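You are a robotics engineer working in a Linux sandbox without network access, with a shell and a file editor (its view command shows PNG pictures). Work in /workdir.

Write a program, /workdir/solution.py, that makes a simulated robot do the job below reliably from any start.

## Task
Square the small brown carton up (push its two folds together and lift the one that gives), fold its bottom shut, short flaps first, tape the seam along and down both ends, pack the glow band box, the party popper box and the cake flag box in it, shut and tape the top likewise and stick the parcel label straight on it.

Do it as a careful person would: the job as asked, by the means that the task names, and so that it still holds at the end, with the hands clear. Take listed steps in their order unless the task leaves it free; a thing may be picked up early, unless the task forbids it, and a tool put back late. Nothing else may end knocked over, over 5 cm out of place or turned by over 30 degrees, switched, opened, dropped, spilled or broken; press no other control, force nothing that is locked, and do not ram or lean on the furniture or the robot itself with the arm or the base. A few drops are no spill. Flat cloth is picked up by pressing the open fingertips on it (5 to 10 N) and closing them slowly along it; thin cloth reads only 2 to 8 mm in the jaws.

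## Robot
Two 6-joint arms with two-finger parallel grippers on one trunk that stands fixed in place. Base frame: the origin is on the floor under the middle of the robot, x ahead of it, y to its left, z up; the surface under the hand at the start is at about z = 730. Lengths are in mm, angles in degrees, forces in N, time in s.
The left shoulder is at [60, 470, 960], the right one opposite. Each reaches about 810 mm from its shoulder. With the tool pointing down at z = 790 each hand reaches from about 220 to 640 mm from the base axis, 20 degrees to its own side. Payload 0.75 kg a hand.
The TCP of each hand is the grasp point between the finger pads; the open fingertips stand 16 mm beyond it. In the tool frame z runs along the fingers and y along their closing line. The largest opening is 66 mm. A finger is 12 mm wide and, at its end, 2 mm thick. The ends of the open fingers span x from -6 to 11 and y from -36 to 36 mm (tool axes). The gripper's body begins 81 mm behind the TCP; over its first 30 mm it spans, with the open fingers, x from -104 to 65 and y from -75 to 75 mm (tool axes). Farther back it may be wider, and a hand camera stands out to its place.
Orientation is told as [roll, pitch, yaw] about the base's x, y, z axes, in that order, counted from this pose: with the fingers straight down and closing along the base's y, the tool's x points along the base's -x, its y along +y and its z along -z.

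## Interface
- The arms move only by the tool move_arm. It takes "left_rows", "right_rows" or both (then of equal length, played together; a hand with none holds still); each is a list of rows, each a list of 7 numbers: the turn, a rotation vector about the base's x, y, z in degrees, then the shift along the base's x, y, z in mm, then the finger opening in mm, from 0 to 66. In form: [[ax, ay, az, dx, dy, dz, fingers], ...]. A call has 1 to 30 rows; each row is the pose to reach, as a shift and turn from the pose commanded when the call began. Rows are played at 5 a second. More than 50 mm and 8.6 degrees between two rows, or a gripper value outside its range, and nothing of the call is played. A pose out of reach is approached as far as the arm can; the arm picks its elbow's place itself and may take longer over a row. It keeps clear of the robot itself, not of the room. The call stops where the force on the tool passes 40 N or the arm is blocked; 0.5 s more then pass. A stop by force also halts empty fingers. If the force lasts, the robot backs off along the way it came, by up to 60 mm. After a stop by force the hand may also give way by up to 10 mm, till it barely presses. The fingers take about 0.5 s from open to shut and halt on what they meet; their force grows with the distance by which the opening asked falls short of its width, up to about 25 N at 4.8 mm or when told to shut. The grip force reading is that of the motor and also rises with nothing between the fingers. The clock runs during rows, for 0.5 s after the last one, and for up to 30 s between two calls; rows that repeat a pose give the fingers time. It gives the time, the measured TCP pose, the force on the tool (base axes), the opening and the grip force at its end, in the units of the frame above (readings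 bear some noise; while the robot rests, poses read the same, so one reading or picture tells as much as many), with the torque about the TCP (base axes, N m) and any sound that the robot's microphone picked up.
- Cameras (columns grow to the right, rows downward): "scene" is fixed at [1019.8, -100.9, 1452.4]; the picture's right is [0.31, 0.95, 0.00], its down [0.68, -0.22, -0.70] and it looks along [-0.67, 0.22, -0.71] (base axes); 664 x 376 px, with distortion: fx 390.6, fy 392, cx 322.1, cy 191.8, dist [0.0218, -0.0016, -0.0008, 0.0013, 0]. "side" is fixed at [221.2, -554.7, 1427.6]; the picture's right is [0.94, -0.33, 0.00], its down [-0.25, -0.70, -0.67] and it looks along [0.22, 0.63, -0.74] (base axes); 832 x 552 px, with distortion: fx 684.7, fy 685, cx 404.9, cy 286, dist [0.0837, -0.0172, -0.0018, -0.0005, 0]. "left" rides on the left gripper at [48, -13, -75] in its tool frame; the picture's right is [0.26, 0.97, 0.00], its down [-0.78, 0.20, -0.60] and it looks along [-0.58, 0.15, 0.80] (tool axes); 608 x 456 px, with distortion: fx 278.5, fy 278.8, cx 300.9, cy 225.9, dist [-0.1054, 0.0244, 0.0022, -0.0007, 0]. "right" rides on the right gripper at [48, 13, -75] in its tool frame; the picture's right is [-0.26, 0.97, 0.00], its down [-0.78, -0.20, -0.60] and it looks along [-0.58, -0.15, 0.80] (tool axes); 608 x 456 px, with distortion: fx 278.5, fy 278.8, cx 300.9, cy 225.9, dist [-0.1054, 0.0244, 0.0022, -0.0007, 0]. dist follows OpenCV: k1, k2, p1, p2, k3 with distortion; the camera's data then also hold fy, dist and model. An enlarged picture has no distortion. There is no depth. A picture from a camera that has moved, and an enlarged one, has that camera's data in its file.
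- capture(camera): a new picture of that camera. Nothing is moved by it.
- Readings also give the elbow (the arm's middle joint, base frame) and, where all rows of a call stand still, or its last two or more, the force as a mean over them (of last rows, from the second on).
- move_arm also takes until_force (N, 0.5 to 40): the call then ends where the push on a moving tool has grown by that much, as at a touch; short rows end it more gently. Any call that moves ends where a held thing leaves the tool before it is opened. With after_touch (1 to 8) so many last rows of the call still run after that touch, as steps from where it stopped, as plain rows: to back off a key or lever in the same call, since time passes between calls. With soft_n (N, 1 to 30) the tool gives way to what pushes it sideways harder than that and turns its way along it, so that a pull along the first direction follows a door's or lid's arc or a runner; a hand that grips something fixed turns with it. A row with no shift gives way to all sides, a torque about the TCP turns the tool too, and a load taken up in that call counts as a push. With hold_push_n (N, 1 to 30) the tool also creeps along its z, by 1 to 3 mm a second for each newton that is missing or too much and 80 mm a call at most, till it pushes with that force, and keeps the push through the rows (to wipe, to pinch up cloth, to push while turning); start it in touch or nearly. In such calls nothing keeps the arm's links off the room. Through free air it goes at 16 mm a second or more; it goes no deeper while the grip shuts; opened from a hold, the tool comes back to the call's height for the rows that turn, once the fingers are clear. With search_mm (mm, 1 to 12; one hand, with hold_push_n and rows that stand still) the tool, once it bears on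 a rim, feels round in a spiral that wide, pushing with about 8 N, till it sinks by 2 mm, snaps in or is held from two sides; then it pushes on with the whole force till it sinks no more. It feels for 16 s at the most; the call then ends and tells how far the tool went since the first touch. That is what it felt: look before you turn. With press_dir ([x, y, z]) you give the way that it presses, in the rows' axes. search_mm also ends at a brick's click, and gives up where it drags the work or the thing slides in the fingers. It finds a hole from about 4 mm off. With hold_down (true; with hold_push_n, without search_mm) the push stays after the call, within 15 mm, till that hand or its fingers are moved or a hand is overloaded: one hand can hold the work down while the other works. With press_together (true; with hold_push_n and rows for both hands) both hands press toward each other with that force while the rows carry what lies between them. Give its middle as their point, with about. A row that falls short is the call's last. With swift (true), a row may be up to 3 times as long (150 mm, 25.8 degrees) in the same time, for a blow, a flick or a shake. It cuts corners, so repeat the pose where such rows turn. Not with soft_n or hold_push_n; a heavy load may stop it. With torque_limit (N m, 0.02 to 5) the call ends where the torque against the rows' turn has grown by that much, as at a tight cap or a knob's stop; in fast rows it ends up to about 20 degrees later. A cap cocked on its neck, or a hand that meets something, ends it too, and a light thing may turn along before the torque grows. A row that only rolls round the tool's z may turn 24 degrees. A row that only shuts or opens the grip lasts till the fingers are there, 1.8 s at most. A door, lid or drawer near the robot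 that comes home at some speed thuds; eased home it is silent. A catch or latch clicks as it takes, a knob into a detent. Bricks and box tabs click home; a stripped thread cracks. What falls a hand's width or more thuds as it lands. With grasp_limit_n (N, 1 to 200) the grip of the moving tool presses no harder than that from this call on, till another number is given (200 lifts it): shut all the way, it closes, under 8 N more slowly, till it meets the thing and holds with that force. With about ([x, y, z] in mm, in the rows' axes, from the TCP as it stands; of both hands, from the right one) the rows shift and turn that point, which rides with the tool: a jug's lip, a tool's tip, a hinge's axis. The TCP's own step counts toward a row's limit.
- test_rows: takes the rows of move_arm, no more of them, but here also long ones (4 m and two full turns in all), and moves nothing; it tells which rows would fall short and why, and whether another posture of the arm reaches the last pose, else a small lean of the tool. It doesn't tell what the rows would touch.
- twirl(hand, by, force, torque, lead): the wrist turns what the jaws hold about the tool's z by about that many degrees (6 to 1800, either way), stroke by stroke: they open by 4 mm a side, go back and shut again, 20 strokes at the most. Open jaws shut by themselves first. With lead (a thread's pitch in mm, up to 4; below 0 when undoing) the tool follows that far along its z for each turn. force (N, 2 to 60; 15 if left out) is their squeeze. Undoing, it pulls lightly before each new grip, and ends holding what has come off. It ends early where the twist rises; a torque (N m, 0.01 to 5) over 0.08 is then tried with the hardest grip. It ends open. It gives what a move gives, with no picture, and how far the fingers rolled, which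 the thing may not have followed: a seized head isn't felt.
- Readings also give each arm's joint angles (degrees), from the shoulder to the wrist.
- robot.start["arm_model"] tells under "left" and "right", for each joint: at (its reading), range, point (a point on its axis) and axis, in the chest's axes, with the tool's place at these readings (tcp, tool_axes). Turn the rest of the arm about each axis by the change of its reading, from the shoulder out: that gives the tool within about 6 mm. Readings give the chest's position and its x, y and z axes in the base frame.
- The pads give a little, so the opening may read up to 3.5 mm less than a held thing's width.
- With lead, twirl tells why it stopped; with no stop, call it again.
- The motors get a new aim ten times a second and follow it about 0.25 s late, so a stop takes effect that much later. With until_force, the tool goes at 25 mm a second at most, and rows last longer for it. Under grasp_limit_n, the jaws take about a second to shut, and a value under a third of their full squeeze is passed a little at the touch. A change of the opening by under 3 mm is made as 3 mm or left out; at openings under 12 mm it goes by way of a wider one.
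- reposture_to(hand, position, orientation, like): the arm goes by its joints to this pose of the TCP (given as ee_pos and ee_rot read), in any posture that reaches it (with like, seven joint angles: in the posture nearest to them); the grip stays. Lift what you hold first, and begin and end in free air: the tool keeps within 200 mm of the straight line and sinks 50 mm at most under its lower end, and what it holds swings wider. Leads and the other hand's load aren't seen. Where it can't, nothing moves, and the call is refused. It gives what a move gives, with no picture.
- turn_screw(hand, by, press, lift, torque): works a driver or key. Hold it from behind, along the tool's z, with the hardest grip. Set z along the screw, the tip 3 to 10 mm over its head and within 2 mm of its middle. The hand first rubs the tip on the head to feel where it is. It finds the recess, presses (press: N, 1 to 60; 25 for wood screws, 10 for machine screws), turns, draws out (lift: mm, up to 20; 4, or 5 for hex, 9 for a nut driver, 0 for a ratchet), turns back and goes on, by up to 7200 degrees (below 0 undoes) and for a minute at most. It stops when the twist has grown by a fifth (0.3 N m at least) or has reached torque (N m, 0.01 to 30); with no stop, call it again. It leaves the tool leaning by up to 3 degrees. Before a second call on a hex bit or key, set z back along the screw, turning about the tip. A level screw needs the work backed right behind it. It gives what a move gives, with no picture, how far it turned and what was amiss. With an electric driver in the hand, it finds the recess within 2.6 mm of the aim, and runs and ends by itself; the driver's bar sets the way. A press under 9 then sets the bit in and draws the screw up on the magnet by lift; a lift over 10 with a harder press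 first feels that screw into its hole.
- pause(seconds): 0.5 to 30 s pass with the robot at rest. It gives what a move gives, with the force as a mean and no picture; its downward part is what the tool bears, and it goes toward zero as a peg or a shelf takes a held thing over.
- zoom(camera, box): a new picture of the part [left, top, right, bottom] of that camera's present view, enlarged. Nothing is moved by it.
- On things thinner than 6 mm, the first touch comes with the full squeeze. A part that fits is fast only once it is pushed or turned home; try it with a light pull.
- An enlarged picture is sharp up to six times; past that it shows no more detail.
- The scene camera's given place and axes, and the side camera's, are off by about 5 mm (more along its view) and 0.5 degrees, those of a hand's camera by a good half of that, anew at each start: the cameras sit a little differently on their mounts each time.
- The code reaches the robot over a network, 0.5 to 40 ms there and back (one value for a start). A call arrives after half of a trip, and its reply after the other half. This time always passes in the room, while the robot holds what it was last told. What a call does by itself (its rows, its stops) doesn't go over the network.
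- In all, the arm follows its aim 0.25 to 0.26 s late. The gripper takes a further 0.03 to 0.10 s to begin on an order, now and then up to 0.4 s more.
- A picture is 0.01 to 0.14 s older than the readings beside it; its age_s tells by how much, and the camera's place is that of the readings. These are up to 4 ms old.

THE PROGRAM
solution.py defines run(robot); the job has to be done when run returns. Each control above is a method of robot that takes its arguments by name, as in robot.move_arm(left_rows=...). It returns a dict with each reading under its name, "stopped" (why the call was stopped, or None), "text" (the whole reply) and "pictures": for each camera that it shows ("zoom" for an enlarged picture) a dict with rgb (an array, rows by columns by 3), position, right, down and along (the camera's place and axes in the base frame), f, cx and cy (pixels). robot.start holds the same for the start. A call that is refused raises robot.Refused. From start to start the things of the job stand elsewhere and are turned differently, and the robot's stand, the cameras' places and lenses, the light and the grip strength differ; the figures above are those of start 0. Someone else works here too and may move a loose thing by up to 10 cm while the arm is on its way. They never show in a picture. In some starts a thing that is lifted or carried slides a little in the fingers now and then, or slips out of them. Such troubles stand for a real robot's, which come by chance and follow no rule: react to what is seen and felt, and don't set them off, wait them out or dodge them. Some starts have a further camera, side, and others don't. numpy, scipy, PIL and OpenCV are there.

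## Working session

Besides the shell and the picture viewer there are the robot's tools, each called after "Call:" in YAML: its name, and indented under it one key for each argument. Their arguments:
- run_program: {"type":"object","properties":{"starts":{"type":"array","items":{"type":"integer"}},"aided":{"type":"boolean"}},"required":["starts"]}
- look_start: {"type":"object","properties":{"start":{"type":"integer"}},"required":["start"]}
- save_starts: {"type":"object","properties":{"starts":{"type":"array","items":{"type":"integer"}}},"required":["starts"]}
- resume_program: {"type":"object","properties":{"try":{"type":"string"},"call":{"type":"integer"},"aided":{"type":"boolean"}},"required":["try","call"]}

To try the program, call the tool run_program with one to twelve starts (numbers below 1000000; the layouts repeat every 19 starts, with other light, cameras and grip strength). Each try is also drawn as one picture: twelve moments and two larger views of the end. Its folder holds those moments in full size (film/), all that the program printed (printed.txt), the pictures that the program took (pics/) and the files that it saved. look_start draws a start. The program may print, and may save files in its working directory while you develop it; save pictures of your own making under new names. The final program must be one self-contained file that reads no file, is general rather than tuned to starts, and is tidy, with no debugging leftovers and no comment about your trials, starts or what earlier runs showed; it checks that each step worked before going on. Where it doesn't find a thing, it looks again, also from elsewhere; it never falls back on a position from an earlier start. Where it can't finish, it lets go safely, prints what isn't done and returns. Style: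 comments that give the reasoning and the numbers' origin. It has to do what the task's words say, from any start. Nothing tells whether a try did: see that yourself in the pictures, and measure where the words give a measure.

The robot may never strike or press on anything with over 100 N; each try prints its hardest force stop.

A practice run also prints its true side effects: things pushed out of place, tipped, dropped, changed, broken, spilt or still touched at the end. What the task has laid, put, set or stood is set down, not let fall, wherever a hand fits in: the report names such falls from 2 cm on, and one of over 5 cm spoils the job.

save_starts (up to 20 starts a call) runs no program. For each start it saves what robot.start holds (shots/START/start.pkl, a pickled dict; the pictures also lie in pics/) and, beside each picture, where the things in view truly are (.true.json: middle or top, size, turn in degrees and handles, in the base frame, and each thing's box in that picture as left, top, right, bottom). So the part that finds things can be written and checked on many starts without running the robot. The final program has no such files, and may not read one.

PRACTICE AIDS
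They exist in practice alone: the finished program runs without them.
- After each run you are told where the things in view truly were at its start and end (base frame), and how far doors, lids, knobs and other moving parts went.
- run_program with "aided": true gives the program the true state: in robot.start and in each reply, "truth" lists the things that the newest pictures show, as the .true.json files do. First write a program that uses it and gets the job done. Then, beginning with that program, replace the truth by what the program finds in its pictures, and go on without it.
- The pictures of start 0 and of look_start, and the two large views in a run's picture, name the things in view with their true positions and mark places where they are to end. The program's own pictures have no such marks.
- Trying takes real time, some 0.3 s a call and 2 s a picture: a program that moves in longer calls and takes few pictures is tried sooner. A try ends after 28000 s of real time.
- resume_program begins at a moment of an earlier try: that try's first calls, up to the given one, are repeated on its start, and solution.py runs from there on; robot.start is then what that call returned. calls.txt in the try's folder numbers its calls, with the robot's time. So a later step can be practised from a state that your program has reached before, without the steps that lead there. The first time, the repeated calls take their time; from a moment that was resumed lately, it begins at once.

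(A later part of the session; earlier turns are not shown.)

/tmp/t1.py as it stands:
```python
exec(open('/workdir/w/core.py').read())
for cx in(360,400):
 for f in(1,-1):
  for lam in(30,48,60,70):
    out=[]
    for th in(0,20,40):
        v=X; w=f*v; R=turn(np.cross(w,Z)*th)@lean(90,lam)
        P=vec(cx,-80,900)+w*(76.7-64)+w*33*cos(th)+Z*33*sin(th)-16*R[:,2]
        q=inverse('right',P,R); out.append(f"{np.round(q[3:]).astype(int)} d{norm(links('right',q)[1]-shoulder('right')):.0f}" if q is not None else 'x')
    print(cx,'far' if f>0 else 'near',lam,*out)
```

```bash
cd /workdir; sed -n 1,360p w/job.py
```

```text
# ---------------------------------------------------------------- looking

BOXES = {'glow band box': (180, 36, 36), 'party popper box': (110, 52, 42), 'cake flag box': (95, 50, 32)}
TOUR = [(-11, -25, 115, 22, 78, -130), (-12, -13, 135, 91, 60, -125), (-13, -9, 126, 76, 57, -33),
        (30, 10, 110, 35, 55, -45), (32, 23, 64, 12, 81, -111), (5, 5, 100, 0, 72, 0), (48, 0, 95, -12, 62, -20),
        (74, -8, 100, -33, 72, -4), (68, -15, 130, -89, 41, 41), (47, 24, 59, -10, 83, 91),
        (75, -12, 119, -42, 83, 116), (43, 39, 64, -22, 106, 98), (40, 15, 100, -5, 50, 60)]


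class Watcher(Traveller):
    """Arms that look at things with their hand cameras."""

    def __init__(self, robot):
        super().__init__(robot)
        self.rig, self.things, self.carton = None, {}, None

    def picture(self, h):
        view = View(h, self.robot.capture(camera=h)['pictures'][h], {k: self.reading(k) for k in HANDS})
        if self.rig:
            self.rig.place(view)
            other, elbow = OTHER[h], links(OTHER[h], self.joints(OTHER[h]))[0]
            view.hide(arm_balls(other, self.joints(other), self.width(other), self.load[other]))
            view.hide(np.c_[np.linspace(shoulder(other), elbow, 9), np.full(9, 45)])
        return view

    def calibrate(self):
        self.room['unseen'] = [Block((500, 0, TABLE + 50), np.eye(3), (1000, 2000, 100))]
        views = []
        for q in TOUR:
            self.travel(dict.fromkeys(HANDS, vec(*q)), dict.fromkeys(HANDS, 66))
            if not views:
                for h in HANDS:
                    self.jump(h, self.aim[h] + 1)
            views += [self.picture(h) for h in HANDS]
        self.rig = Rig(views[:2])
        if min(self.rig.fit(views).values()) < 300:
            raise Trouble('the hand cameras could not be calibrated')
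        for h in HANDS:
            self.correct(h, self.rig.error[h][:6])
        self.travel(dict.fromkeys(HANDS, vec(30, 10, 100, 20, 55, -45)))
        self.gauge()
        for name, thing in find_things(views).items():
            self.note(name, thing)
        del self.room['unseen']

    def note(self, name, thing):
        self.things[name] = thing
        self.room[name] = thing.blocks()
        if name == 'carton':
            self.carton = thing

    def station(self, h, target, distance, bearing, slope):
        """A pose whose camera sees the target clear of the fingers, from that bearing and that far off the
        vertical. What is out of reach is looked at from nearer to the robot."""
        for nearer in range(0, 200, 20):
            for turned in (0, 15, -15, 30, -30):
                offset = distance * (sin(slope) * heading(bearing + turned) + cos(slope) * Z) - nearer * unit(vec(1, 0, .3))
                bearing_, slope_ = atan2(offset[1], offset[0]), np.degrees(np.arccos(offset[2] / norm(offset)))
                R = lean(bearing_ + 180, slope_ - 21) if slope > 30 else \
                    turn(np.cross(Z, unit(offset)) * 57.3 - np.cross(Z, heading(bearing + turned)) * 21) @ lean(bearing + turned + 180, 0)
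                stop = (target + offset - R @ self.rig.mount[h][0], R, 66)
                q = solve(h, *stop[:2])
                if comfort(h, q) > 12 and q[4] > 15 and self.ease([{h: stop}], without=()) > 25:
                    return stop
        raise Trouble(f'the {h} hand finds no place to look from')

    def watch(self, stations):
        self.approach(stations)
        self.play([{h: (self.aim[h], 66, np.zeros(6)) for h in stations}])
        return [self.picture(h) for h in stations]

    def see_carton(self, hands=HANDS, steep=False, **expected):
        guess, views = self.carton.but(**expected), []
        self.note('carton', guess)
        target = vec(*guess.place, guess.c[2] + 10)
        for bearing, slope in [(20, 31)] * steep + [(25, 48), (-25, 48), (0, 35)]:
            views += self.watch({h: self.station(h, target, 420, 90 * SIDE[h] + bearing, slope) for h in hands})
            carton = fit_carton(views, guess) if len(views) > 1 else None
            if carton:
                self.note('carton', carton)
                return views
        raise Trouble('the carton is not to be seen as it should be')

    def see(self, name, h, bearing):
        guess, views = self.things[name], []
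        for distance, turned, slope in ((300, 0, 21), (380, 40, 30), (380, -40, 30)):
            views += self.watch({h: self.station(h, guess.centre, distance, bearing + turned, slope)})
            thing = fit_thing(name, views, guess)
            if thing:
                self.note(name, thing)
                return thing
        raise Trouble(f'the {name} is not to be seen')

    def still_there(self, name, h):
        return stays(name, self.picture(h), self.things[name])


# ---------------------------------------------------------------- the job

# Where the carton stands for folding, taping and packing: both hands reach all round it there.
SPOT = vec(350, 0, 0)


def drag_stop(carton, height):
    """Open fingertips of both hands over the flat carton, which is 9 and 13 mm high there."""
    c = vec(*carton.place, TABLE + height)
    return {'left': (*tip(c + 135 * carton.u + 9 * Z, lean(carton.az + 180, 0)), 50),
            'right': (*tip(c - 115 * carton.u + 13 * Z, lean(carton.az, 0)), 50)}


class Squaring:
    """The hands' poses while the carton is pushed open from its present shear and slides to the right."""

    CORNER = (-5, 0, 16)

    def __init__(self, carton, slide):
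        self.carton, self.slide, self.level = carton, slide, dict.fromkeys(HANDS, 0.)

    def fold(self, shear):
        """The left fold, which stays on the table."""
        carton = self.carton
        gone = np.diff(np.interp([carton.shear, shear], [15, 75], [0, self.slide]))[0]
        return vec(*carton.place, TABLE) + (110 + 75 * cos(carton.shear) - gone) * carton.u

    def notch(self, shear):
        return self.fold(shear) - (220 + 150 * cos(shear)) * self.carton.u + 150 * sin(shear) * Z

    def squeeze(self, shear, force=0., gap=-2., left_up=1., right_up=2.1):
        u, az, slant = self.carton.u, self.carton.az, min(shear, 45)
        tilt = np.interp(shear, [45, 100], [20, 60])
        left = self.fold(shear) + (gap + 3.5 * sin(shear)) * u + (12 * sin(tilt) + left_up + self.level['left']) * Z
        right = self.notch(shear) - gap * u + (right_up + self.level['right']) * Z
        return {'left': (*tip(left, lean(az + 180, tilt), self.CORNER), 50, -force * cos(slant) * u),
                'right': (*tip(right, lean(az, 22), self.CORNER), 50, force * (cos(slant) * u - sin(slant) * Z))}

    def press(self, shear, force, slant=0., up=0.):
        u = self.carton.u
        place = self.notch(shear) + 2 * u + (2.1 + up + self.level['right']) * Z
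        R = lean(self.carton.az, np.interp(shear, [104, 140], [22, 4]))
        return {'right': (*tip(place, R, self.CORNER), 50, force * (sin(slant) * u - cos(slant) * Z))}

    def result(self):
        return self.carton.but(place=self.fold(90) - 110 * self.carton.u, shear=90.)


def clamp_stop(c, az, rolled, hold, gap, force=0., up=0.):
    """Flat fingertips against both ends of the carton, which has been rolled away from the robot by that angle."""
    M, stop = Rz(az - 90) @ Ry(rolled), {}
    for h, s in SIDE.items():
        place = c + M @ vec(hold[0], s * (113.7 + gap), hold[1]) + up * Z
        stop[h] = (*tip(place, M @ Ry(-45) @ lean(-90 * s, 80), (-4, 0, 16)), 50, -s * force * heading(az))
    return stop


def flap_hand(h, az, tilt, folded, far=False):
    """A hand that leans in over an end of the carton, turned with a long flap: the way out across that flap,
    the tool's axes, and the side of the finger that is outside."""
    out = heading(az - 90) * (1 if far else -1)
    R = turn(np.cross(out, Z) * folded) @ lean(az + 90 + 90 * SIDE[h], tilt)
    return out, R, np.sign(R[:, 1] @ out)


def hold_stop(carton, up=0., force=0., tilt=20.):
    """The left hand's open fingertips on both long flaps, one on each side of the seam."""
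    return {'left': (*tip(carton.c + 80 * carton.u + (52 + up) * Z, lean(carton.az + 180, tilt), (7, 0, 16)), 66, -force * Z)}


def gun_grasp(gun, raised=0.):
    """The upright tool on the gun's handle, which has been raised by that angle about the gun's nose."""
    nose = gun.centre + gun.R @ vec(150, -18, -29)
    return nose + gun.R @ Ry(raised) @ vec(-206, 0, 24), gun.R @ DOWN @ Rz(180)


def gun_stop(held, roller, az, slope, force=(0, 0, 0)):
    """The tool pose that puts the gun's roller at a place, bound for az, with the handle raised by slope."""
    ahead = heading(az)
    x, y = -cos(slope) * ahead - sin(slope) * Z, cos(slope) * Z - sin(slope) * ahead
    R = np.column_stack([x, y, np.cross(x, y)]) @ held.R.T
    p = roller - R @ held.at(Gun.ROLLER)
    return {'right': (p, R, 0, wrench(vec(*force), roller - p) + wrench(3.5 * Z, R @ held.at(Gun.WEIGHT)))}


def label_stop(edge, az, grasp, along=0., up=0., opening=30, pitch=15., back=0.):
    """The left fingertips by the label's free edge; the label runs toward az. grasp holds the hand's heading
    from that direction and its roll. The pads pitch about the label's cross axis only, as its edge can't twist."""
    R = turn(heading(az + 90) * pitch) @ lean(az + grasp[0], 90, grasp[1])
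    return {'left': (*tip(edge + along * heading(az) + up * Z - back * heading(az + grasp[0]), R), opening)}


def dab_stop(place, up, force=0.):
    return {'right': (*tip(place + up * Z, lean(90, 20), (7, 0, 16)), 0, -force * Z)}


class Packer(Watcher):
    PEEL = ((4, 4), (-20, 10), (-60, 20), (-110, 40), (-110, 90))
    LAY = ((27, 90), (27, 60), (27, 45), (22, 35), (17, 22), (15, 10), (14, 4))
    # For each box: the hand, its place in the carton (along u and v), the tool's tilt toward the robot and
    # toward the hand's own side, and how far its middle lies ahead of the TCP.
    PACKING = {'glow band box': ('right', 0, 44, 20, 10, 0), 'party popper box': ('left', 53, -23, -10, 4, -28),
               'cake flag box': ('left', -60, -23, -10, 20, 30)}

    def __init__(self, robot):
        super().__init__(robot)
        self.gun_home = self.held_gun = None

    def steps(self):
        return [('looking round', self.calibrate), ('squaring the carton', self.square),
                ('standing it bottom up', self.stand_up),
                ('folding the short bottom flaps', self.fold_short), ('shutting the bottom', self.shut),
                ('taping the bottom', self.tape_half), ('turning it round', self.turn_round),
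                ('taping the rest of the bottom', self.tape_half), ('turning it over', self.turn_over),
                ('spreading the top flaps', self.spread),
                *((f'packing the {name}', lambda name=name: self.pack(name)) for name in BOXES),
                ('folding the short top flaps', self.fold_short), ('shutting the top', self.shut),
                ('taping the top', self.tape_half), ('turning it round', self.turn_round),
                ('taping the rest of the top', self.tape_half), ('sticking the label on', self.label)]

    # ------------------------------------------------------------ squaring

    def squaring_room(self, plan):
        carton, done = plan.carton, plan.result()
        way = [plan.squeeze(carton.shear, gap=16)] + [plan.squeeze(a) for a in (20, 45, 60, 75, 90) if a > carton.shear]
        rim = np.array(lattice((-127, 0, 127), (-185, -90, 90, 185), [0], 0), float)
        sheet = gaps(moved(rim, vec(*carton.place, TABLE + 4), Rz(carton.az - 90)), self.blocks('table', 'carton')).min()
        return min(self.ease(way + [plan.press(137, 0)]), sheet if carton.shear < 15 else 99,
                   self.ease([clamp_stop(done.c, done.az, 0, (-12, 35), 15)], HANDS) + 8)

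    def best_squaring(self, cartons):
        def merit(plan):
            far = norm(plan.carton.place - self.carton.place) + 2 * abs(plan.carton.az - self.carton.az)
            return min(self.squaring_room(plan), 22) - far / 100 - norm(plan.result().place - (370, -10)) / 25
        return max((Squaring(carton, slide) for carton in cartons for slide in (100, 120, 140)), key=merit)

    def drag(self, goal):
        start = self.carton
        between = [start.but(place=start.place + k * (goal.place - start.place), az=start.az + k * (goal.az - start.az))
                   for k in (.25, .5, .75, 1)]
        self.approach(drag_stop(start, 40))
        self.move([drag_stop(start, 12), drag_stop(start, -8)] + [drag_stop(carton, -8) for carton in between], step=10)
        self.move([drag_stop(goal, 50)], step=25)
        self.see_carton(place=goal.place, az=goal.az)

    def square(self):
        self.see_carton()
        for attempt in range(5):
            if self.carton.shear < 15:
                goal = self.best_squaring(self.carton.but(place=(x, y), az=az) for x in range(320, 441, 20)
                                          for y in range(-10, 51, 15) for az in (70, 80, 90, 100))
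                for _ in range(3):
                    if self.squaring_room(self.best_squaring([self.carton])) > min(12, self.squaring_room(goal) - 5):
                        break
                    self.drag(goal.carton)
            self.push_open(self.best_squaring([self.carton]), (2.1, 3., 1.3, 2.6, .7)[attempt])
            if self.carton.shear > 78:
                return
        raise Trouble('the carton does not stay open')

    def push_open(self, plan, height):
        start, u = plan.carton.shear, plan.carton.u
        self.approach(plan.squeeze(start, 0, 12, 40, 40))
        if start < 15:
            self.move([plan.squeeze(2, 0, 12, 14, 14), plan.squeeze(2, 0, 12, -3.5, -4.2)], step=8)
            plan.level = {h: self.error(h)[2] - 3.5 for h in HANDS}
            start = 2
        self.move([plan.squeeze(start, 0, 16, 4, height + 4), plan.squeeze(start, 0, 7, .3, height)], step=5)
        self.settle(*HANDS)
        self.move([plan.squeeze(start, force, -2, .3, height) for force in (3, 16 if start < 15 else 8)], step=3)
        for angles in ((7, 10, 15, 20), (25, 30, 35, 40, 45), (50, 55, 60, 65, 70), (75, 80, 85, 90)):
            way = [plan.squeeze(a, np.interp(a, [15, 45, 75], [20, 12, 8]), -2, .3 if a < 25 else 1, height)
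                   for a in angles if a > start]
            if way:
                self.move(way, step=4 if angles[0] < 20 else 8)
                if angles[-1] < 50 and (self.error('right') - self.error('left')) @ u > 6:
                    self.move([plan.squeeze(angles[-1], 0, 20, 10, 10), plan.squeeze(angles[-1], 0, 20, 60, 60)], step=15)
                    self.see_carton()
                    return
        self.move([plan.press(95, 10, 30), plan.press(104, 19, 5)], step=8)
        left = self.goal('left')[0]
        self.move([{'left': (left + 15 * u + 10 * Z, None, None, 0 * Z)}, {'left': (left + 40 * u + 120 * Z,)}], step=20)
        self.move([plan.press(a, force) for a, force in ((108, 18), (112, 15), (118, 12), (126, 10), (133, 9), (137, 9))], step=5)
        self.move([plan.press(a, force) for a, force in ((130, 7), (120, 6), (110, 5), (100, 3), (92, 1))]
                  + [plan.press(85, 0, up=15), plan.press(80, 0, up=60)], step=8)
        self.see_carton(place=plan.result().place, shear=88.)

    # ------------------------------------------------------------ turning the carton

    def roll(self, goal, hold, height):
        """Lift the carton between flat fingertips and roll it a quarter turn away from the robot."""
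        start = self.carton

        def at(k, z, gap=0., force=14., up=0.):
            place = start.place + k * (goal.place - start.place)
            return clamp_stop(vec(*place, z), start.az + k * (goal.az - start.az), 90 * k, hold, gap, force, up)

        low, end = start.c[2], goal.c[2]
        self.approach(at(0, low, 25, 0, 60), flipped=HANDS)
        self.move([at(0, low, 15, 0)])
        self.settle(*HANDS)
        self.move([at(0, low)], step=4)
        self.move([at(k, height) for k in np.linspace(0, 1, 15)] + [at(1, end + 15)], step=20)
        self.move([at(1, end - 1), at(1, end - 1, 0, 0), at(1, end, 15, 0)], step=4)
        self.move([at(1, end, 35, 0, 30), at(1, end, 45, 0, 110)])
        self.carton = goal
        self.see_carton()

    def stand_up(self):
        self.roll(Carton(SPOT - 15 * X, 81.), (-12, 35), 915)

    def turn_over(self):
        self.roll(Carton((470, 10), 90., lying=True, lower=90.), (-48, 12), 895)
        start, goal = self.carton, Carton(SPOT + 10 * X, 85., lower=90.)

        def at(k, opening, lift=0., back=0., up=0.):
            M = Rz(start.az + k * (goal.az - start.az) - 90) @ Ry(90 * k)
            c = vec(*(start.place + k * (goal.place - start.place)), TABLE + lift + 78.5 * cos(90 * k) + 52 * sin(90 * k))
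            R = M @ lean(0, 59)
            return {h: (c + M @ vec(-110, s * 111.7, 20) - back * R[:, 2] + up * Z, R, opening) for h, s in SIDE.items()}

        self.approach(at(0, 40, back=55, up=30))
        self.move([at(0, 40, back=50), at(0, 40)], step=12)
        self.settle(*HANDS)
        self.move([at(0, 0), at(0, 0), at(0, 0)], grasp_limit_n=200)
        self.move([at(k, 0, 18) for k in np.linspace(0, 1, 13)], step=15)
        self.move([at(1, 0, -1)], step=5)
        self.move([at(1, 40, -1)] * 3 + [at(1, 40, up=50)], step=15)
        self.carton = goal
        self.see_carton()

    def shove(self, place, by):
        """Slide and turn the shut carton between the pads of two fingers. Both hands reach it only
        while the line between them lies within 45 degrees of the robot's y."""
        def at(c, line, out, force=0., up=0.):
            stop = {}
            for h, s in SIDE.items():
                side, pad = s * heading(line), (1, s * 33, 16)
                R = tool(-sin(33) * side - cos(33) * Z, heading(line))
                stop[h] = (*tip(c + out * side + (32 + up) * Z, R, pad), 66, wrench(-force * side, R @ pad))
            return stop

        for _ in range(6):
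            start = self.carton
            quarters = int(np.ceil(((42 if by >= 0 else 48) - start.az) / 90))
            line, half = start.az + 90 * quarters, (113.5, 78.5)[quarters % 2]
            part, end = np.clip(by, min(0, 45 - line), max(0, 135 - line)), vec(*place[:2], start.c[2])
            self.approach(at(start.c, line, half + 15, 0, 40))
            self.move([at(start.c, line, half + 12)], step=20)
            self.move([at(start.c, line, half, 7)], step=6)
            self.move([at(start.c + k * (end - start.c), line + k * part, half, 7) for k in np.linspace(0, 1, 10)], step=20, twist=5)
            self.move([at(end, line + part, half), at(end, line + part, half + 10), at(end, line + part, half + 8, 0, 40)], step=12)
            self.see_carton(place=end, az=start.az + part)
            by -= self.carton.az - start.az
            if abs(by) < 5 and norm(self.carton.place - place[:2]) < 20:
                self.note('carton', self.carton.but(az=self.carton.az % 180))
                return
        raise Trouble('the carton does not turn')

    def turn_round(self):
        self.shove(SPOT, 264 - self.carton.az)
```

```bash
cd /workdir; sed -n 361,700p w/job.py
```

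```text
    # ------------------------------------------------------------ flaps

    def fold_short(self):
        carton, u = self.carton, self.carton.u
        deepest = 130 if carton.lower else 135

        def at(angle, reach, tilt, out=0., up=0.):
            stop = {}
            for h, s in SIDE.items():
                place = carton.c + s * u * (111.7 + out - reach * sin(angle) + 1.75 * cos(angle)) \
                    + Z * (46.2 + up + reach * cos(angle) + 1.75 * sin(angle))
                stop[h] = (*tip(place, tool(-s * sin(tilt) * u - cos(tilt) * Z, u), (0, -s * 35, 16)), 66)
            return stop

        self.approach(at(0, 55, 15, 25, 50))
        self.move([at(0, 55, 15, 15)])
        self.settle(*HANDS)
        self.move([at(a, np.interp(a, [0, 60], [55, 38]), np.interp(a, [60, 135], [15, 22]))
                   for a in [*range(0, 121, 15), deepest]] + [at(deepest, 38, 22)] * 5, step=8)
        self.move([at(a, 38, 20) for a in (120, 100, 80, 60)] + [at(30, 70, 15, 20, 60)], step=15)
        self.see_carton(upper=(62, carton.upper[1], 62, carton.upper[3]))

    def shut(self):
        def edge(h, inward, up=0., out=0., force=0., folded=0., flap_force=0., over=None):
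            across, R, outer = flap_hand(h, carton.az, 56, folded)
            normal, hinge = across * cos(folded) + Z * sin(folded), carton.c + 50.3 * Z + 76.7 * across
            place = hinge + SIDE[h] * (110 + out) * carton.u + (up - 1) * Z - inward * across
            opening = 66 if over is None else min(66, (hinge - place) @ normal - 10.25 - over)
            contact = vec(15.2, -outer * (opening / 2 + 12), -17)
            push = wrench(-force * Z, R @ contact) + wrench(-flap_force * normal, R @ vec(0, outer * opening / 2, 0))
            return {h: (*tip(place, R, contact), opening, push)}

        def both(*where, **how):
            return {**edge('left', *where, **how), **edge('right', *where, **how)}

        def withdraw(h):
            (p, R), opening = self.goal(h), self.grip[h]
            self.move([{h: (p + 5 * Z, R, opening + 12, 0 * Z)}, {h: (p + 8 * Z - 65 * R[:, 2], R, opening + 16)}], step=10)
            self.shift(h, 60 * Z)

        def near(angle, force=0., up=0.):
            across, R, _ = flap_hand('right', carton.az, 22, (angle - 90) * .6)
            normal = across * cos(angle) + Z * sin(angle)
            place = carton.c - 35 * carton.u + across * (76.7 - 52 * sin(angle)) + Z * (50.3 + 52 * cos(angle) + up)
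            return {'right': (*tip(place + 1.75 * normal, R, (7, 0, 16)), 0, -force * unit(normal + Z))}

        def far(angle, force=0., out=0., up=0.):
            across, R, outer = flap_hand('left', carton.az, 35, 0, far=True)
            normal, reach = across * cos(angle) + Z * sin(angle), np.interp(angle, [0, 90], [55, 43])
            place = carton.c + 80 * carton.u + across * (76.7 - reach * sin(angle)) + Z * (50.3 + reach * cos(angle) + up)
            return {'left': (*tip(place + (1.75 + out) * normal, R, (7, outer * 33, 16)), 66, -force * normal)}

        carton = self.carton
        self.approach(both(54, 46, 50))
        self.move([both(54, 46, 3), both(74, 44)], step=15)
        self.settle(*HANDS)
        self.move([both(74, 10, force=3), both(74, 0, force=7), both(74, 0, force=13)], step=6)
        self.move([both(74, force=13, folded=a, flap_force=np.interp(a, [0, 40], [1, 3]), over=np.interp(a, [0, 40, 62], [0, 5, 10]))
                   for a in (10, 20, 30, 40, 50, 56, 62)], step=6, twist=4)
        withdraw('right')
        self.see_carton(['right'], upper=(88, carton.upper[1], 86, 60))
        carton = self.carton
        self.approach(near(55, up=50))
        self.move([near(55, up=10)], step=25)
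        self.move([near(60, 3), near(72, 7)], step=5)
        withdraw('left')
        self.move([near(80, 10), near(90, 20)], step=5)
        self.note('carton', carton.but(upper=(90, carton.upper[1], 90, 90)))
        self.approach(far(-10, 0, 20, 50))
        self.move([far(-10, 0, 15)], step=25)
        self.move([far(a, np.interp(a, [0, 40, 90], [1, 6, 14])) for a in range(0, 91, 10)], step=6)
        self.move([hold_stop(carton, 0, 20, 35), near(90), near(90, up=20)], step=8)
        self.shift('right', 70 * Z - 70 * carton.u)
        self.move([hold_stop(carton, 0, 20)])
        self.see_carton(['right'], upper=(90, 90, 90, 90))

    # ------------------------------------------------------------ tape

    def wind(self, tool_down_to):
        """Turn the wrist with the gun hanging under the upright tool, where its weight keeps it on its stop."""
        q = solve('right', vec(370, -400, 1030), DOWN)
        for roll in (self.aim['right'][5], tool_down_to):
            self.travel({'right': np.r_[q[:5], roll]})

    def take_gun(self):
        h = 'right'
        for attempt in range(5):
            before = self.things['tape gun']
            gun = self.see('tape gun', h, before.yaw)
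            if self.gun_home is None or attempt == 0 and norm(gun.centre - before.centre) > 35:
                self.gun_home = gun
            p, R = gun_grasp(gun)
            self.approach({h: (p + 70 * Z, R, 66)})
            if not self.still_there('tape gun', h):
                continue
            self.move([{h: (p + 35 * Z, R, 50)}, {h: (p,)}], step=12)
            self.settle(h)
            self.move([{h: (p, R, 0)}] * 3, grasp_limit_n=200)
            if 17 < self.width(h) < 27:
                self.held_gun = Gun.held(48.5, 49, 41)
                self.load[h], self.room['tape gun'] = self.held_gun.balls(), []
                try:
                    self.move([{h: (gun_grasp(gun, a)[0] + 10 * Z,)} for a in (10, 20, 30, 40, 55, 70)], step=12)
                    self.shift(h, vec(-40, 0, 50))
                    if self.width(h) > 17:
                        return
                except Dropped:
                    pass
                self.load[h] = None
                self.note('tape gun', gun)
            self.move([{h: (None, None, 50)}] * 3)
            self.shift(h, 70 * Z)
        raise Trouble('the tape gun can not be picked up')

    def put_gun(self):
        h, gun = 'right', self.gun_home
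        p, R = gun_grasp(gun, 55)
        self.wind(solve(h, p, R)[5])
        self.approach({h: (p + 60 * Z, R, 0)})
        self.move([{h: (p + 25 * Z,)}] + [{h: (gun_grasp(gun, a)[0],)} for a in range(50, -1, -10)], step=11)
        self.settle(h)
        self.move([{h: (None, None, 50)}] * 3)
        self.load[h] = None
        self.shift(h, 90 * Z)
        self.note('tape gun', gun)

    def tape_half(self):
        if not self.push['left'].any():
            self.approach(hold_stop(self.carton, 40))
            self.move([hold_stop(self.carton, 12), hold_stop(self.carton, 0, 5), hold_stop(self.carton, 0, 20)], step=6)
        self.take_gun()
        for _ in range(3):
            if self.strip():
                break
        self.put_gun()
        self.go('left', self.goal('left')[0] + 3 * Z, push=0 * Z, step=6)
        self.shift('left', 60 * Z)
        self.see_carton()

    def strip(self):
        h, carton, u = 'right', self.carton, self.carton.u
        top, edge = carton.c + 64.5 * Z, carton.c + 52.5 * Z - 113.5 * u

        def at(roller, slope, force=0 * Z, az=carton.az):
            return gun_stop(self.held_gun, roller, az + 180, slope, force)

        ready = at(top - 90 * u + 30 * Z, 15)
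        if self.aim[h][5] < 60:
            self.wind(solve(h, *ready[h][:2])[5])
        self.approach(ready)
        self.move([ready])
        self.held_gun = fit_held_gun([self.picture(k) for k in HANDS], self.pose(h), self.held_gun) or self.held_gun
        self.move([at(top + 15 * u + 20 * Z, 15)], step=25)
        self.settle(h)
        self.heard = []
        self.move([at(top + 15 * u, 15), at(top + 15 * u - 22 * Z, 15, -7 * Z)], step=4)
        self.move([at(top - 104 * u - 22 * Z, 15, -7 * Z)], step=6)
        stuck = self.heard.count('rip') >= 2 and 'snap' not in self.heard
        self.move([at(top - 112 * u - 10 * Z, 15, -6 * Z), at(edge - 25 * u + 5 * Z, 12), at(edge - 25 * u - 14 * Z, 5)], step=4, twist=3)
        wall = edge - 12 * u
        for _ in range(5):
            self.move([at(wall - 14 * Z, 5, 8 * u)], step=3)
            p, R = self.pose(h)
            off = (p + R @ self.held_gun.at(Gun.ROLLER) - wall) @ u
            wall = wall + off * u
            if abs(off) < 1.5:
                break
        self.move([at(wall - 56 * Z, 5, 8 * u)], step=4)
        away = min(carton.az, 84)
        self.move([at(wall - 20 * u - 56 * Z, 5), at(wall - 110 * u - 20 * Z, 10, az=away)], step=8)
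        self.shift(h, 40 * u + 90 * Z)
        return stuck

    # ------------------------------------------------------------ packing

    def spread(self):
        carton = self.carton

        def at(out, z):
            return {h: (*tip(carton.c + s * out * carton.v + z * Z, lean(carton.az + 90 + 90 * s, 30), (2, 0, 16)), 0)
                    for h, s in SIDE.items()}

        self.approach(at(58, 155))
        self.move([at(60, 100)], step=15)
        self.move([at(75, 100), at(100, 98), at(100, 98), at(100, 98)], step=6)
        self.move([at(60, 100), at(60, 155)], step=15)
        self.see_carton(upper=(0, -8, 0, -8))

    def pack(self, name):
        h, along, across, tilt, pitch, ahead = self.PACKING[name]
        (length, width, height), carton = BOXES[name], self.carton
        inside = turn(-tilt * carton.u) @ lean(carton.az + 90 + 90 * SIDE[h], pitch)
        roll = solve(h, carton.c + along * carton.u + 100 * Z, inside)[5]

        def facing(box):
            options = [(solve(h, box.centre + 20 * Z, lean(az, pitch)), az) for az in (box.yaw, box.yaw + 180)]
            return min(options, key=lambda o: 999 if comfort(h, o[0]) < 0 else abs(o[0][5] - roll))[1]

        for _ in range(5):
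            box = self.see(name, h, facing(self.things[name]) + 180)
            R = lean(facing(box), pitch)
            p = box.centre + (height / 2 - 1) * Z - ahead * heading(facing(box))
            middle = (box.centre - p) @ R
            self.approach({h: (p + 50 * Z, R, 66)})
            if not self.still_there(name, h):
                continue
            self.go(h, p + 28 * Z, g=min(66, width + 20))
            self.settle(h)
            self.go(h, p, step=8)
            self.go(h, g=0, grasp_limit_n=12)
            self.go(h)
            if abs(self.width(h) - width) < 6:
                self.load[h] = moved(np.array(lattice(np.linspace(-1, 1, 7) * (length / 2 - 20), [0], [0], 27), float),
                                     middle, R.T @ box.R)
                self.room[name] = []
                try:
                    self.go(h, p + 170 * Z, step=20)
                    if self.width(h) > width - 8:
                        break
                except Dropped:
                    pass
                self.load[h] = None
                self.note(name, box)
            self.move([{h: (None, None, 66)}] * 3)
            self.shift(h, 60 * Z)
        else:
            raise Trouble(f'the {name} can not be picked up')

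        floor = TABLE + 9 + width / 2 * abs(sin(tilt)) + height / 2 * cos(tilt)
        clear = np.clip(along, length / 2 - 95, 95 - length / 2)

        def at(shift, up, opening=0):
            return {h: (*tip(vec(*carton.place, floor + up) + shift * carton.u + across * carton.v, inside, middle), opening)}

        self.approach(at(clear, 185))
        self.picture(OTHER[h])
        self.move([at(clear, 55)], step=15)
        self.move([at(along, 50), at(along, 0)], step=8)
        self.move([at(along, 0, width + 8)] * 3)
        self.load[h] = None
        self.move([at(along, 25, width + 8), at(clear, 35, width + 8), at(clear, 185, width + 8)], step=12, grasp_limit_n=200)
        self.see_carton(steep=True)

    # ------------------------------------------------------------ label

    def label_places(self, carton):
        """The free edge's place and the label's direction for a label lengthwise on either long flap."""
        for side in (1, -1):
            for az in (carton.az + 180, carton.az):
                for shift in (0, 15):
                    yield carton.c + 52.5 * Z + side * 35 * carton.v - (57 + shift) * heading(az), az

    def laying_room(self, carton, edge, az, grasp, flipped):
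        way = [label_stop(edge, az, grasp, along, up, 0, 18) for along, up in (self.LAY[0], self.LAY[-1])]
        way.append(label_stop(edge, az, grasp, 14, 8, 10, 18, back=35))
        dabs = [{**way[1], **dab_stop(edge + reach * heading(az), 0)} for reach in (62, 97)]
        return min(self.ease(way + dabs, flipped, ('carton',)), self.ease(way, flipped, blocks=carton.blocks(), fingers=False) + 10)

    def label_plan(self, label):
        edge, plans = label.at((-57, 0, 0)), []
        cartons = [self.carton] + [self.carton.but(place=(x, 20), az=az) for x in (350, 400) for az in (30, 50, 70, 110, 130)]
        for grasp in itertools.product((0, 20, -20, 35, -35, 50, -50, 60, -60), (90, -90)):
            for flipped in (['left'], []):
                way = [label_stop(edge, label.yaw, grasp, 14, back=back) for back in (60, 0)]
                way += [label_stop(edge, label.yaw, grasp, *stop) for stop in self.PEEL]
                room = self.ease(way, flipped, ('label feeder',))
                bends = [solve('left', *stop['left'][:2]) for stop in way]
                if room > 3 and min(q[4] for q in bends) > 15:
                    for carton in cartons:
                        for place in self.label_places(carton):
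                            least = min(room, self.laying_room(carton, *place, grasp, flipped), 15)
                            cost = abs(grasp[0]) / 15 + (carton is not self.carton) * (3 + abs(carton.az - self.carton.az) / 30)
                            plans.append((least - cost - len(plans) * 1e-6, grasp, flipped, carton, place))
        if not plans:
            raise Trouble('the label is out of reach')
        return max(plans, key=lambda plan: plan[0])[1:]

    def label(self):
        h = 'left'
        label = self.things['label feeder']
        label = self.see('label feeder', h, 90).label()
        grasp, flipped, carton, _ = self.label_plan(label)
        if carton is not self.carton:
            self.shove(carton.place, carton.az - self.carton.az)
        edge = label.at((-57, 0, 0))
        self.approach(label_stop(edge, label.yaw, grasp, 14, 0, back=60), flipped)
        self.move([label_stop(edge, label.yaw, grasp, 14, 0, back=30)], step=10)
        self.settle(h)
        self.picture(h)
        self.move([label_stop(edge, label.yaw, grasp, 14, -1)], step=6)
        self.move([label_stop(edge, label.yaw, grasp, 14, -1, 0)] * 4)
        self.move([label_stop(edge, label.yaw, grasp, *stop, 0) for stop in self.PEEL], step=6)
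        p, R = self.goal(h)
        droop = [edge + (reach - 110) * heading(label.yaw) + (90 - reach / 2) * Z + side * heading(label.yaw + 90)
                 for reach in (30, 60, 90) for side in (-20, 20)]
        self.load[h] = np.c_[(np.array(droop) - p) @ R, np.full(6, 22)]
        self.picture(h)

        edge, az = max(self.label_places(self.carton), key=lambda place: min(15, self.laying_room(self.carton, *place, grasp, flipped)))
        ahead = heading(az)

        def at(along, up, opening=0, back=0.):
            return label_stop(edge, az, grasp, along, up, opening, 18, back)

        def dab(reach):
            self.move([dab_stop(edge + reach * ahead, up, force) for up, force in ((12, 0), (0, 3), (0, 8), (12, 0))], step=6)

        self.approach(at(*self.LAY[0]), flipped)
        self.move([at(*self.LAY[1])], step=10)
        self.settle(h)
        self.picture(h)
        self.watch({'right': self.station('right', edge + 57 * ahead, 300, -90, 35)})
        self.move([at(*stop) for stop in self.LAY[2:]], step=4)
        self.approach(dab_stop(edge + 97 * ahead, 50))
        dab(97)
        dab(62)
        self.move([at(14, 8, 10)] * 3 + [at(14, 8, 10, 35)], step=4)
        self.load[h] = None
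        self.move([at(14, 50, 10, 90)], step=15)
        dab(17)
        self.move([dab_stop(edge + 17 * ahead, 70)])
        self.see_carton(steep=True)


def run(robot):
    packer = Packer(robot)
    for name, step in packer.steps():
        step()
```

```bash
cd /workdir; cat w/dev2.py w/dry2.py w/lay.py w/t1.py
```

```text
# ================= development harness (not part of the final program)
import pickle, os, sys, time, copy, traceback
_log=open('log.txt','w') if os.getcwd().startswith('/workdir/runs') else sys.stdout
def log(*a): _log.write(' '.join(str(x) for x in a)+'\n'); _log.flush()
def F(v,n=0): return str(np.round(np.asarray(v,float),n).tolist()).replace('.0,',',').replace('.0]',']').replace(', ',',')
class Spy:
    def __init__(s,robot): s.robot=robot; s.Refused=robot.Refused; s.start=robot.start; s.n=0; s.tr={}; s.fresh={}; s.shots=0; s.t0=time.time(); s.take(robot.start)
    def take(s,r):
        s.new={t['name'].replace('small brown ',''):t for t in r.get('truth',[])}
        for k,t in s.new.items():
            o=s.tr.get(k)
            if o and 'carton' not in k and 'size' in t and norm(vec(*t['centre'])-o['centre'])>25 and not any(v is not None for v in P.load.values()): log(f'#{s.n}   moved',k,o['centre'],t['centre'],t['yaw'])
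        s.tr.update(s.new)
    def __getattr__(s,name):
        def call(**a):
            r=getattr(s.robot,name)(**a); s.n+=1; s.take(r)
            if name in('capture','zoom'): s.shots+=1; return r
            if r['stopped']: log(f'#{s.n} STOPPED',r['stopped'][:90])
            f=sys._getframe(1)
            while f and f.f_code.co_name in('call','play','move','go','shift','<lambda>'): f=f.f_back
            s.where=f'{f.f_code.co_name}:{f.f_lineno}'
            return r
        return call
FITS=[]; TRACE=open('trace.txt','w') if _log is not sys.stdout else open(os.devnull,'w')
_play=Arms.play
def play(self,rows,**k):
    n=len(self.heard)
    try: return _play(self,rows,**k)
    finally:
        L=self.last; TRACE.write(f"#{S.n} {S.where} "+' '.join(f"{h[0]} p={F(self.pose(h)[0])} e={F(self.error(h),1)} F={F(L[h+'_contact_force'])} w={L[h+'_width']}" for h in rows[0])+' '+' '.join(self.heard[n:])+'\n'); TRACE.flush()
Arms.play=play
_picture=Watcher.picture
def picture(self,h):
    v=_picture(self,h); v.truth=S.new; v.index=S.shots; v.call=S.n; v.state=dict(step=P.step,tool={k:self.pose(k) for k in HANDS},width={k:self.width(k) for k in HANDS},room=copy.copy(self.room)); SHOTS.append(v); return v
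Watcher.picture=picture; SHOTS=[]
def bare(v):
    d=dict(v.__dict__); d.pop('rgb'); d['free']=cv2.imencode('.png',d['free'])[1]; return {k:x for k,x in d.items() if not k.startswith('_')}
def plain(o):
    if isinstance(o,(Block,Carton,Rig)): return ('obj',type(o).__name__,plain(o.__dict__))
    if isinstance(o,dict): return {k:plain(v) for k,v in o.items()}
    if isinstance(o,(list,tuple)): return type(o)(plain(v) for v in o)
    return o
def live(o):
    if isinstance(o,tuple) and len(o)==3 and isinstance(o[0],str) and o[0]=='obj': x=object.__new__(globals()[o[1]]); x.__dict__.update(live(o[2])); return x
    if isinstance(o,dict): return {k:live(v) for k,v in o.items()}
    if isinstance(o,(list,tuple)): return type(o)(live(v) for v in o)
    return o
def true_thing(name,T):
    t=T.get({'tape gun':'red tape gun'}.get(name,name))
    if not t: return None
    if name=='tape gun': return Gun(t['centre'],Rz(t['yaw']))
    if name=='label feeder':
        return Feeder(vec(*t['centre'][:2],776.5),Rz(t['yaw']+90))
    return Block(t['centre'],Rz(t['yaw']),t['size'])
def true_carton(T,guess):
    t=T.get('carton')
    if not t: return None
    az=guess.az+wrap(t['yaw']-guess.az,180); c=vec(*t['centre']); u,v=heading(az),heading(az-90)
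    a=[T[k]['now'] for k in('carton right wall','carton left wall') if k in T]+[180-T[k]['now'] for k in('carton back wall',) if k in T]; a=a[0] if a else guess.shear
    if t['tilt']<45 or t['tilt']>135:
        lower=guess.lower; g=guess.but(lying=True,az=az,shear=a if not lower else 90.,place=c-(75*cos(a)*u if not lower else 0))
    else:
        s=np.sign((guess.c-c)@v); e=1 if s>0 else -1; own=heading(t['yaw']+180)
        g=guess.but(lying=False,az=az,place=c+s*(1.75+75*sin(a))*v-75*cos(a)*own,shear=a if (own@u)*s>0 else 180-a)
    up=list(guess.upper); ends='top' if guess.lower else 'bottom'
    for k,f in T.items():
        if k.endswith(ends+' flap') and not g.lying:
            d=vec(*f['centre'])-g.c; short='left' in k or 'right' in k
            up[(0 if d@u>0 else 2) if short else (1 if d@v>0 else 3)]=f['now']
    return g.but(upper=up)
def true_held(T,pose):
    t=T.get('red tape gun')
    if not t: return None
    p,R=pose; c=(t['centre']-p)@R; d=(vec(*t['centre'])-t['handles'][0])@R
    return Gun.held(atan2(d[2],d[0]),c[0],c[2])
def merged(views):
    T={}
    for v in views: T.update(v.truth)
    return T
def tell(o):
    if o is None: return 'None'
    if isinstance(o,Carton): return f"{F(o.place,1)} az {o.az:.1f} sh {o.shear:.0f} {F(o.upper)}"
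    if abs(o.R[2,2])<.9: return f"{F(o.centre,1)} hang {atan2(o.R[2,0],o.R[0,0]):.1f}"
    return f"{F(o.centre,1)} yaw {o.yaw:.1f}"
REAL={k:globals().get(k) for k in('find_things','fit_carton','fit_thing','stays','fit_held_gun')}
USE=set()
def record(kind,views,guess,true,*args,name=''):
    FITS.append(plain(dict(kind=kind,name=name,views=[v.index for v in views],guess=guess,true=true,step=P.step,call=S.n,pose=P.pose('right'))))
    got=None
    if REAL[kind] and not DRY:
        t=time.time(); got=REAL[kind](*args); t=time.time()-t
    log(f'#{S.n} {name or kind[4:]}','true',tell(true),*(['| seen',tell(got),f'{t:.1f}s'] if REAL[kind] and not DRY else ['| expected',tell(guess)]))
    return got if kind in USE and not DRY else true
def fit_carton(views,guess): return record('fit_carton',views,guess,guess if DRY else true_carton(merged(views[-2:]),guess),views,guess)
def fit_thing(name,views,guess): return record('fit_thing',views,guess,guess if DRY else true_thing(name,merged(views[-1:])),name,views,guess,name=name)
def fit_held_gun(views,pose,guess): return record('fit_held_gun',views,guess,guess if DRY else true_held(merged(views),pose),views,pose,guess)
def stays(name,view,thing):
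    t=true_thing(name,view.truth); ok=DRY or t is None or norm(t.centre-thing.centre)<6
    FITS.append(plain(dict(kind='stays',name=name,views=[view.index],guess=thing,true=t,step=P.step,call=S.n)))
    got=REAL['stays'](name,view,thing) if REAL['stays'] and not DRY else ok
    if not(ok and got): log(f'#{S.n} stays',name,ok,got)
    return got if 'stays' in USE else ok
def find_things(views):
    T=S.tr; out={k:true_thing(k,T) for k in(*BOXES,'tape gun','label feeder','order board','tape gun board')}
    out['carton']=true_carton(T,Carton((400,0),90.,True,2.)); g=out['glow band box']
    if out['tape gun'] is None: out['tape gun']=Gun(vec(*g.at((59.5,-120,0))[:2],768),g.R)
    if out['tape gun board'] is None: out['tape gun board']=Block(vec(*g.at((60.5,-90,0))[:2],734.5),g.R,(350,240,9))
    g=out['party popper box']
    if out['label feeder'] is None: out['label feeder']=Feeder(vec(*g.at((0,141,0))[:2],776.5),g.R@Rz(90))
    if out['order board'] is None: out['order board']=Block(vec(*g.at((0,40,0))[:2],734.5),g.R,(160,340,9))
    FITS.append(plain(dict(kind='find_things',views=[v.index for v in views],true=out)))
    log(f'#{S.n} friction',*[F(P.friction[h],2)+F(P.sag[h],2) for h in HANDS]); log('  offsets',*[F(P.offset[h],1) for h in HANDS])
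    if REAL['find_things'] and not DRY:
        got=REAL['find_things'](views)
        for k in out: log('  ',k,tell(out[k]),'| seen',tell(got.get(k)))
        if 'find_things' in USE: return got
    return out
DRY=False; RESUME=None; UNTIL=99; STATES={}
def dump(): pickle.dump(dict(states=STATES,fits=FITS,shots=plain([bare(v) for v in SHOTS])),open('state.pkl','wb'))
def run(robot):
    global P,S
    P=Packer.__new__(Packer); P.load={}; S=Spy(robot); S.where=''; Packer.__init__(P,S); first=0
    if RESUME:
        d=pickle.load(open(f'/workdir/runs/{RESUME[0]}/state.pkl','rb'))['states']; first=RESUME[1]
        S.n,S.tr,state=d[first]; P.__dict__.update(live(state)); STATES.update({k:v for k,v in d.items() if k<first})
    try:
        for k,(name,step) in list(enumerate(P.steps()))[first:UNTIL]:
            P.step=k; STATES[k]=copy.deepcopy((S.n,S.tr,plain({a:b for a,b in P.__dict__.items() if a not in('robot','last')})))
            log(f'== {k} {name} at call {S.n}, {time.time()-S.t0:.0f}s'); step()
            if not DRY: dump()
        STATES[k+1]=copy.deepcopy((S.n,S.tr,plain({a:b for a,b in P.__dict__.items() if a not in('robot','last')})))
        log(f'== done at call {S.n}, {time.time()-S.t0:.0f}s')
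    except Exception as e: log('FAILED',f'#{S.n}',repr(e),[f'{f.name}:{f.lineno}' for f in traceback.extract_tb(e.__traceback__)][1:])
    if not DRY: dump()
"""kinematic dry run: python3 w/dry2.py [-v] starts..."""
import sys,pickle,os,numpy as np,time
os.chdir('/tmp'); src=open('/workdir/solution.py').read(); sys.path.insert(0,'/workdir/w'); import lay
from scipy.spatial.transform import Rotation as Ro
def dry(n,verbose):
    G={}; exec(compile(src,'solution.py','exec'),G); G['DRY']=True; G['RESUME']=None; G['UNTIL']=99; out=[]; HANDS=G['HANDS']
    G['log']=lambda *a:(print(*a) if verbose else out.append(' '.join(map(str,a))) if a[0] in('FAILED','!') else None)
    G['Rig'].fit=lambda s,v:dict(left=999,right=999); G['Arms'].gauge=lambda s:None; G['View'].hide=lambda s,b:None
    class R:
        class Refused(Exception): pass
        def __init__(s):
            s.start=pickle.load(open(f'/workdir/shots/{n}/start.pkl','rb')); s.start['truth']=[dict(t) for t in lay.things(n).values()]
            s.q={h:np.delete(np.array(s.start[h+'_joint angles'],float),2) for h in HANDS}; s.rows=0; s.w=dict(left=66,right=66)
        def rep(s):
            r=dict(s.start,stopped=None,text='heard: rip, rip',truth=[])
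            for h,q in s.q.items():
                p,T=G['forward'](h,q); r.update({h+'_ee_pos':p,h+'_ee_rot':Ro.from_matrix(T@G['DOWN']).as_euler('xyz',degrees=True),h+'_joint angles':np.insert(q,2,0),h+'_width':s.w[h]})
            return r
        def move_arm(s,**k): s.rows+=len(k.get('left_rows') or k['right_rows'])+2.5; return s.rep()
        def reposture_to(s,hand,like,**k): s.q[hand]=np.delete(like,2); return s.rep()
        def capture(s,camera):
            pic=dict(s.start['pictures'][camera]); q0=np.delete(np.array(s.start[camera+'_joint angles'],float),2); p0,R0=G['forward'](camera,q0); p,R=G['forward'](camera,s.q[camera])
            pic['position']=p+R@R0.T@(pic['position']-p0)
            for a in('right','down','along'): pic[a]=R@R0.T@pic[a]
            return dict(pictures={camera:pic},truth=[])
    r=R(); A=G['Arms']; play=A.play; seen={}
    def p2(self,rows,**k):
        f=sys._getframe(1)
        while f.f_code.co_name in('play','move','go','shift','travel','approach','watch','settle'): f=f.f_back
        tag=f'{self.step}:{f.f_code.co_name}:{f.f_lineno}'; worst={}
        for x in rows:
            Bs={h:G['arm_balls'](h,x[h][0] if h in x else self.aim[h],x[h][1] if h in x else self.grip[h],self.load[h]) for h in HANDS}
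            D={'hands':G['apart'](Bs['left'],Bs['right'])}
            for h in x:
                q=x[h][0]; D[h[0]+' q4']=abs(q[4])-4; D[h[0]+' joints']=G['margin'](q)*2; D[h[0]+' reach']=590-G['norm'](G['links'](h,q)[1]-G['shoulder'](h))
                for name,bl in self.room.items():
                    own=name in('table','carton') or self.step>0 and f.f_code.co_name in('pack','take_gun','put_gun','label','drag') and (name in self.steps()[self.step][0] or 'gun' in name and 'gun' in f.f_code.co_name or name=='label feeder' and f.f_code.co_name=='label' or 'board' in name and f.f_code.co_name=='pack')
                    if bl and not own: D[h[0]+' '+name]=G['gaps'](Bs[h],bl).min()
            for a,d in D.items(): worst[a]=min(worst.get(a,1e9),d)
        bad={a:round(d) for a,d in worst.items() if d<8}
        if bad: G['log']('!',tag,bad)
        for h in rows[0]:
            r.q[h]=rows[-1][h][0]-self.offset[h]; g=rows[-1][h][1]; st=self.steps()[self.step][0]
            r.w[h]=max(g,22 if 'tap' in st and h=='right' else next((v[1] for a,v in G['BOXES'].items() if a in st),0))
        return play(self,rows,**k)
    A.play=p2; t=time.time(); lp=G['Packer'].label_plan
    def lp2(self,l): x=lp(self,l); G['log']('!','label',x[0],x[1],G['tell'](x[2]),np.round(x[3][1])); return x
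    G['Packer'].label_plan=lp2; po=G['Packer'].push_open
    def po2(self,plan,h): G['log']('!','square',G['tell'](plan.carton)[:22],plan.slide,round(self.squaring_room(plan))); return po(self,plan,h)
    G['Packer'].push_open=po2
    G['run'](r); return f'{n}: calls {G["S"].n} pics {G["S"].shots} robot {r.rows/5:.0f}s cpu {time.time()-t:.0f}s\n   '+'\n   '.join(out)
if __name__=='__main__':
    v='-v' in sys.argv; ns=[int(a) for a in sys.argv[1:] if a!='-v'] or range(19)
    from multiprocessing import Pool
    for s in Pool(2).starmap(dry,[(n,v) for n in ns]): print(s)
import json,glob,numpy as np,cv2
def things(n):
    T={}
    for f in glob.glob(f'/workdir/shots/{n}/pics/*.true.json'):
        d=json.load(open(f))
        for t in (d if isinstance(d,list) else d.get('things',d)): T[t['name'].replace('small brown ','')]=t
    return T
def rect(t,size=None,off=(0,0)):
    a=np.radians(t['yaw']); R=np.array([[np.cos(a),-np.sin(a)],[np.sin(a),np.cos(a)]]); s=np.array(size or t['size'][:2])/2
    return np.array([t['centre'][:2]+R@(s*k+off) for k in([1,1],[1,-1],[-1,-1],[-1,1])])
if __name__=='__main__':
    im=np.full((650,1300,3),255,np.uint8); P=lambda p:np.int32(np.c_[650-p[:,1],750-p[:,0]])
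    for x in range(100,800,100): cv2.line(im,(0,750-x),(1300,750-x),(220,220,220)); cv2.putText(im,str(x),(0,750-x),0,.4,(0,0,0))
    for y in range(-600,700,100): cv2.line(im,(650-y,0),(650-y,650),(220,220,220)); cv2.putText(im,str(y),(650-y,12),0,.4,(0,0,0))
    col={'carton':(60,120,180),'glow band box':(0,160,0),'party popper box':(200,0,0),'cake flag box':(200,100,255),'label feeder':(0,0,0),'order board':(160,160,160),'tape gun board':(160,160,160),'red tape gun':(0,0,255)}
    names=set()
    for n in range(19):
        T=things(n); names|=set(T)
        for k,c in col.items():
            if k in T: cv2.polylines(im,[P(rect(T[k],(370,245),(75,0)) if k=='carton' else rect(T[k]))],True,c)
    cv2.imwrite('/workdir/w/m1.png',im); print([n for n in names if 'carton' not in n])
import pickle,glob,time,sys
for f in('core','eye'): exec(open(f'/workdir/w/{f}.py').read())
np.set_printoptions(precision=2,suppress=True,linewidth=150)
def load(d):
    V=pickle.load(open(d+'/views.pkl','rb')); out=[]
    for v in V:
        w=View(v['name'],dict(v,rgb=cv2.imdecode(v['png'],1)),v['q']); w.truth=v['truth']; w.sense=v['sense']; out.append(w)
    return out
if __name__=='__main__':
  for d in sorted(glob.glob('/workdir/runs/07[67]_*')):
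    V=[v for v in load(d) if v.name in HANDS]; t=time.time(); rig=Rig(V[:2]); n=rig.fit(V); print(d[-7:],n,round(time.time()-t,1))
    for h in HANDS:
        M=np.array([rig.misfit(v,rig.error[h])*Rig.SLACK for v in V if v.name==h]); print(' ',h[0],rig.error[h],'rms',np.sqrt((M**2).mean(0)))
    pickle.dump((rig.error,rig.mount,[(v.p,v.R) for v in V]),open(d+'/rig.pkl','wb'))
```

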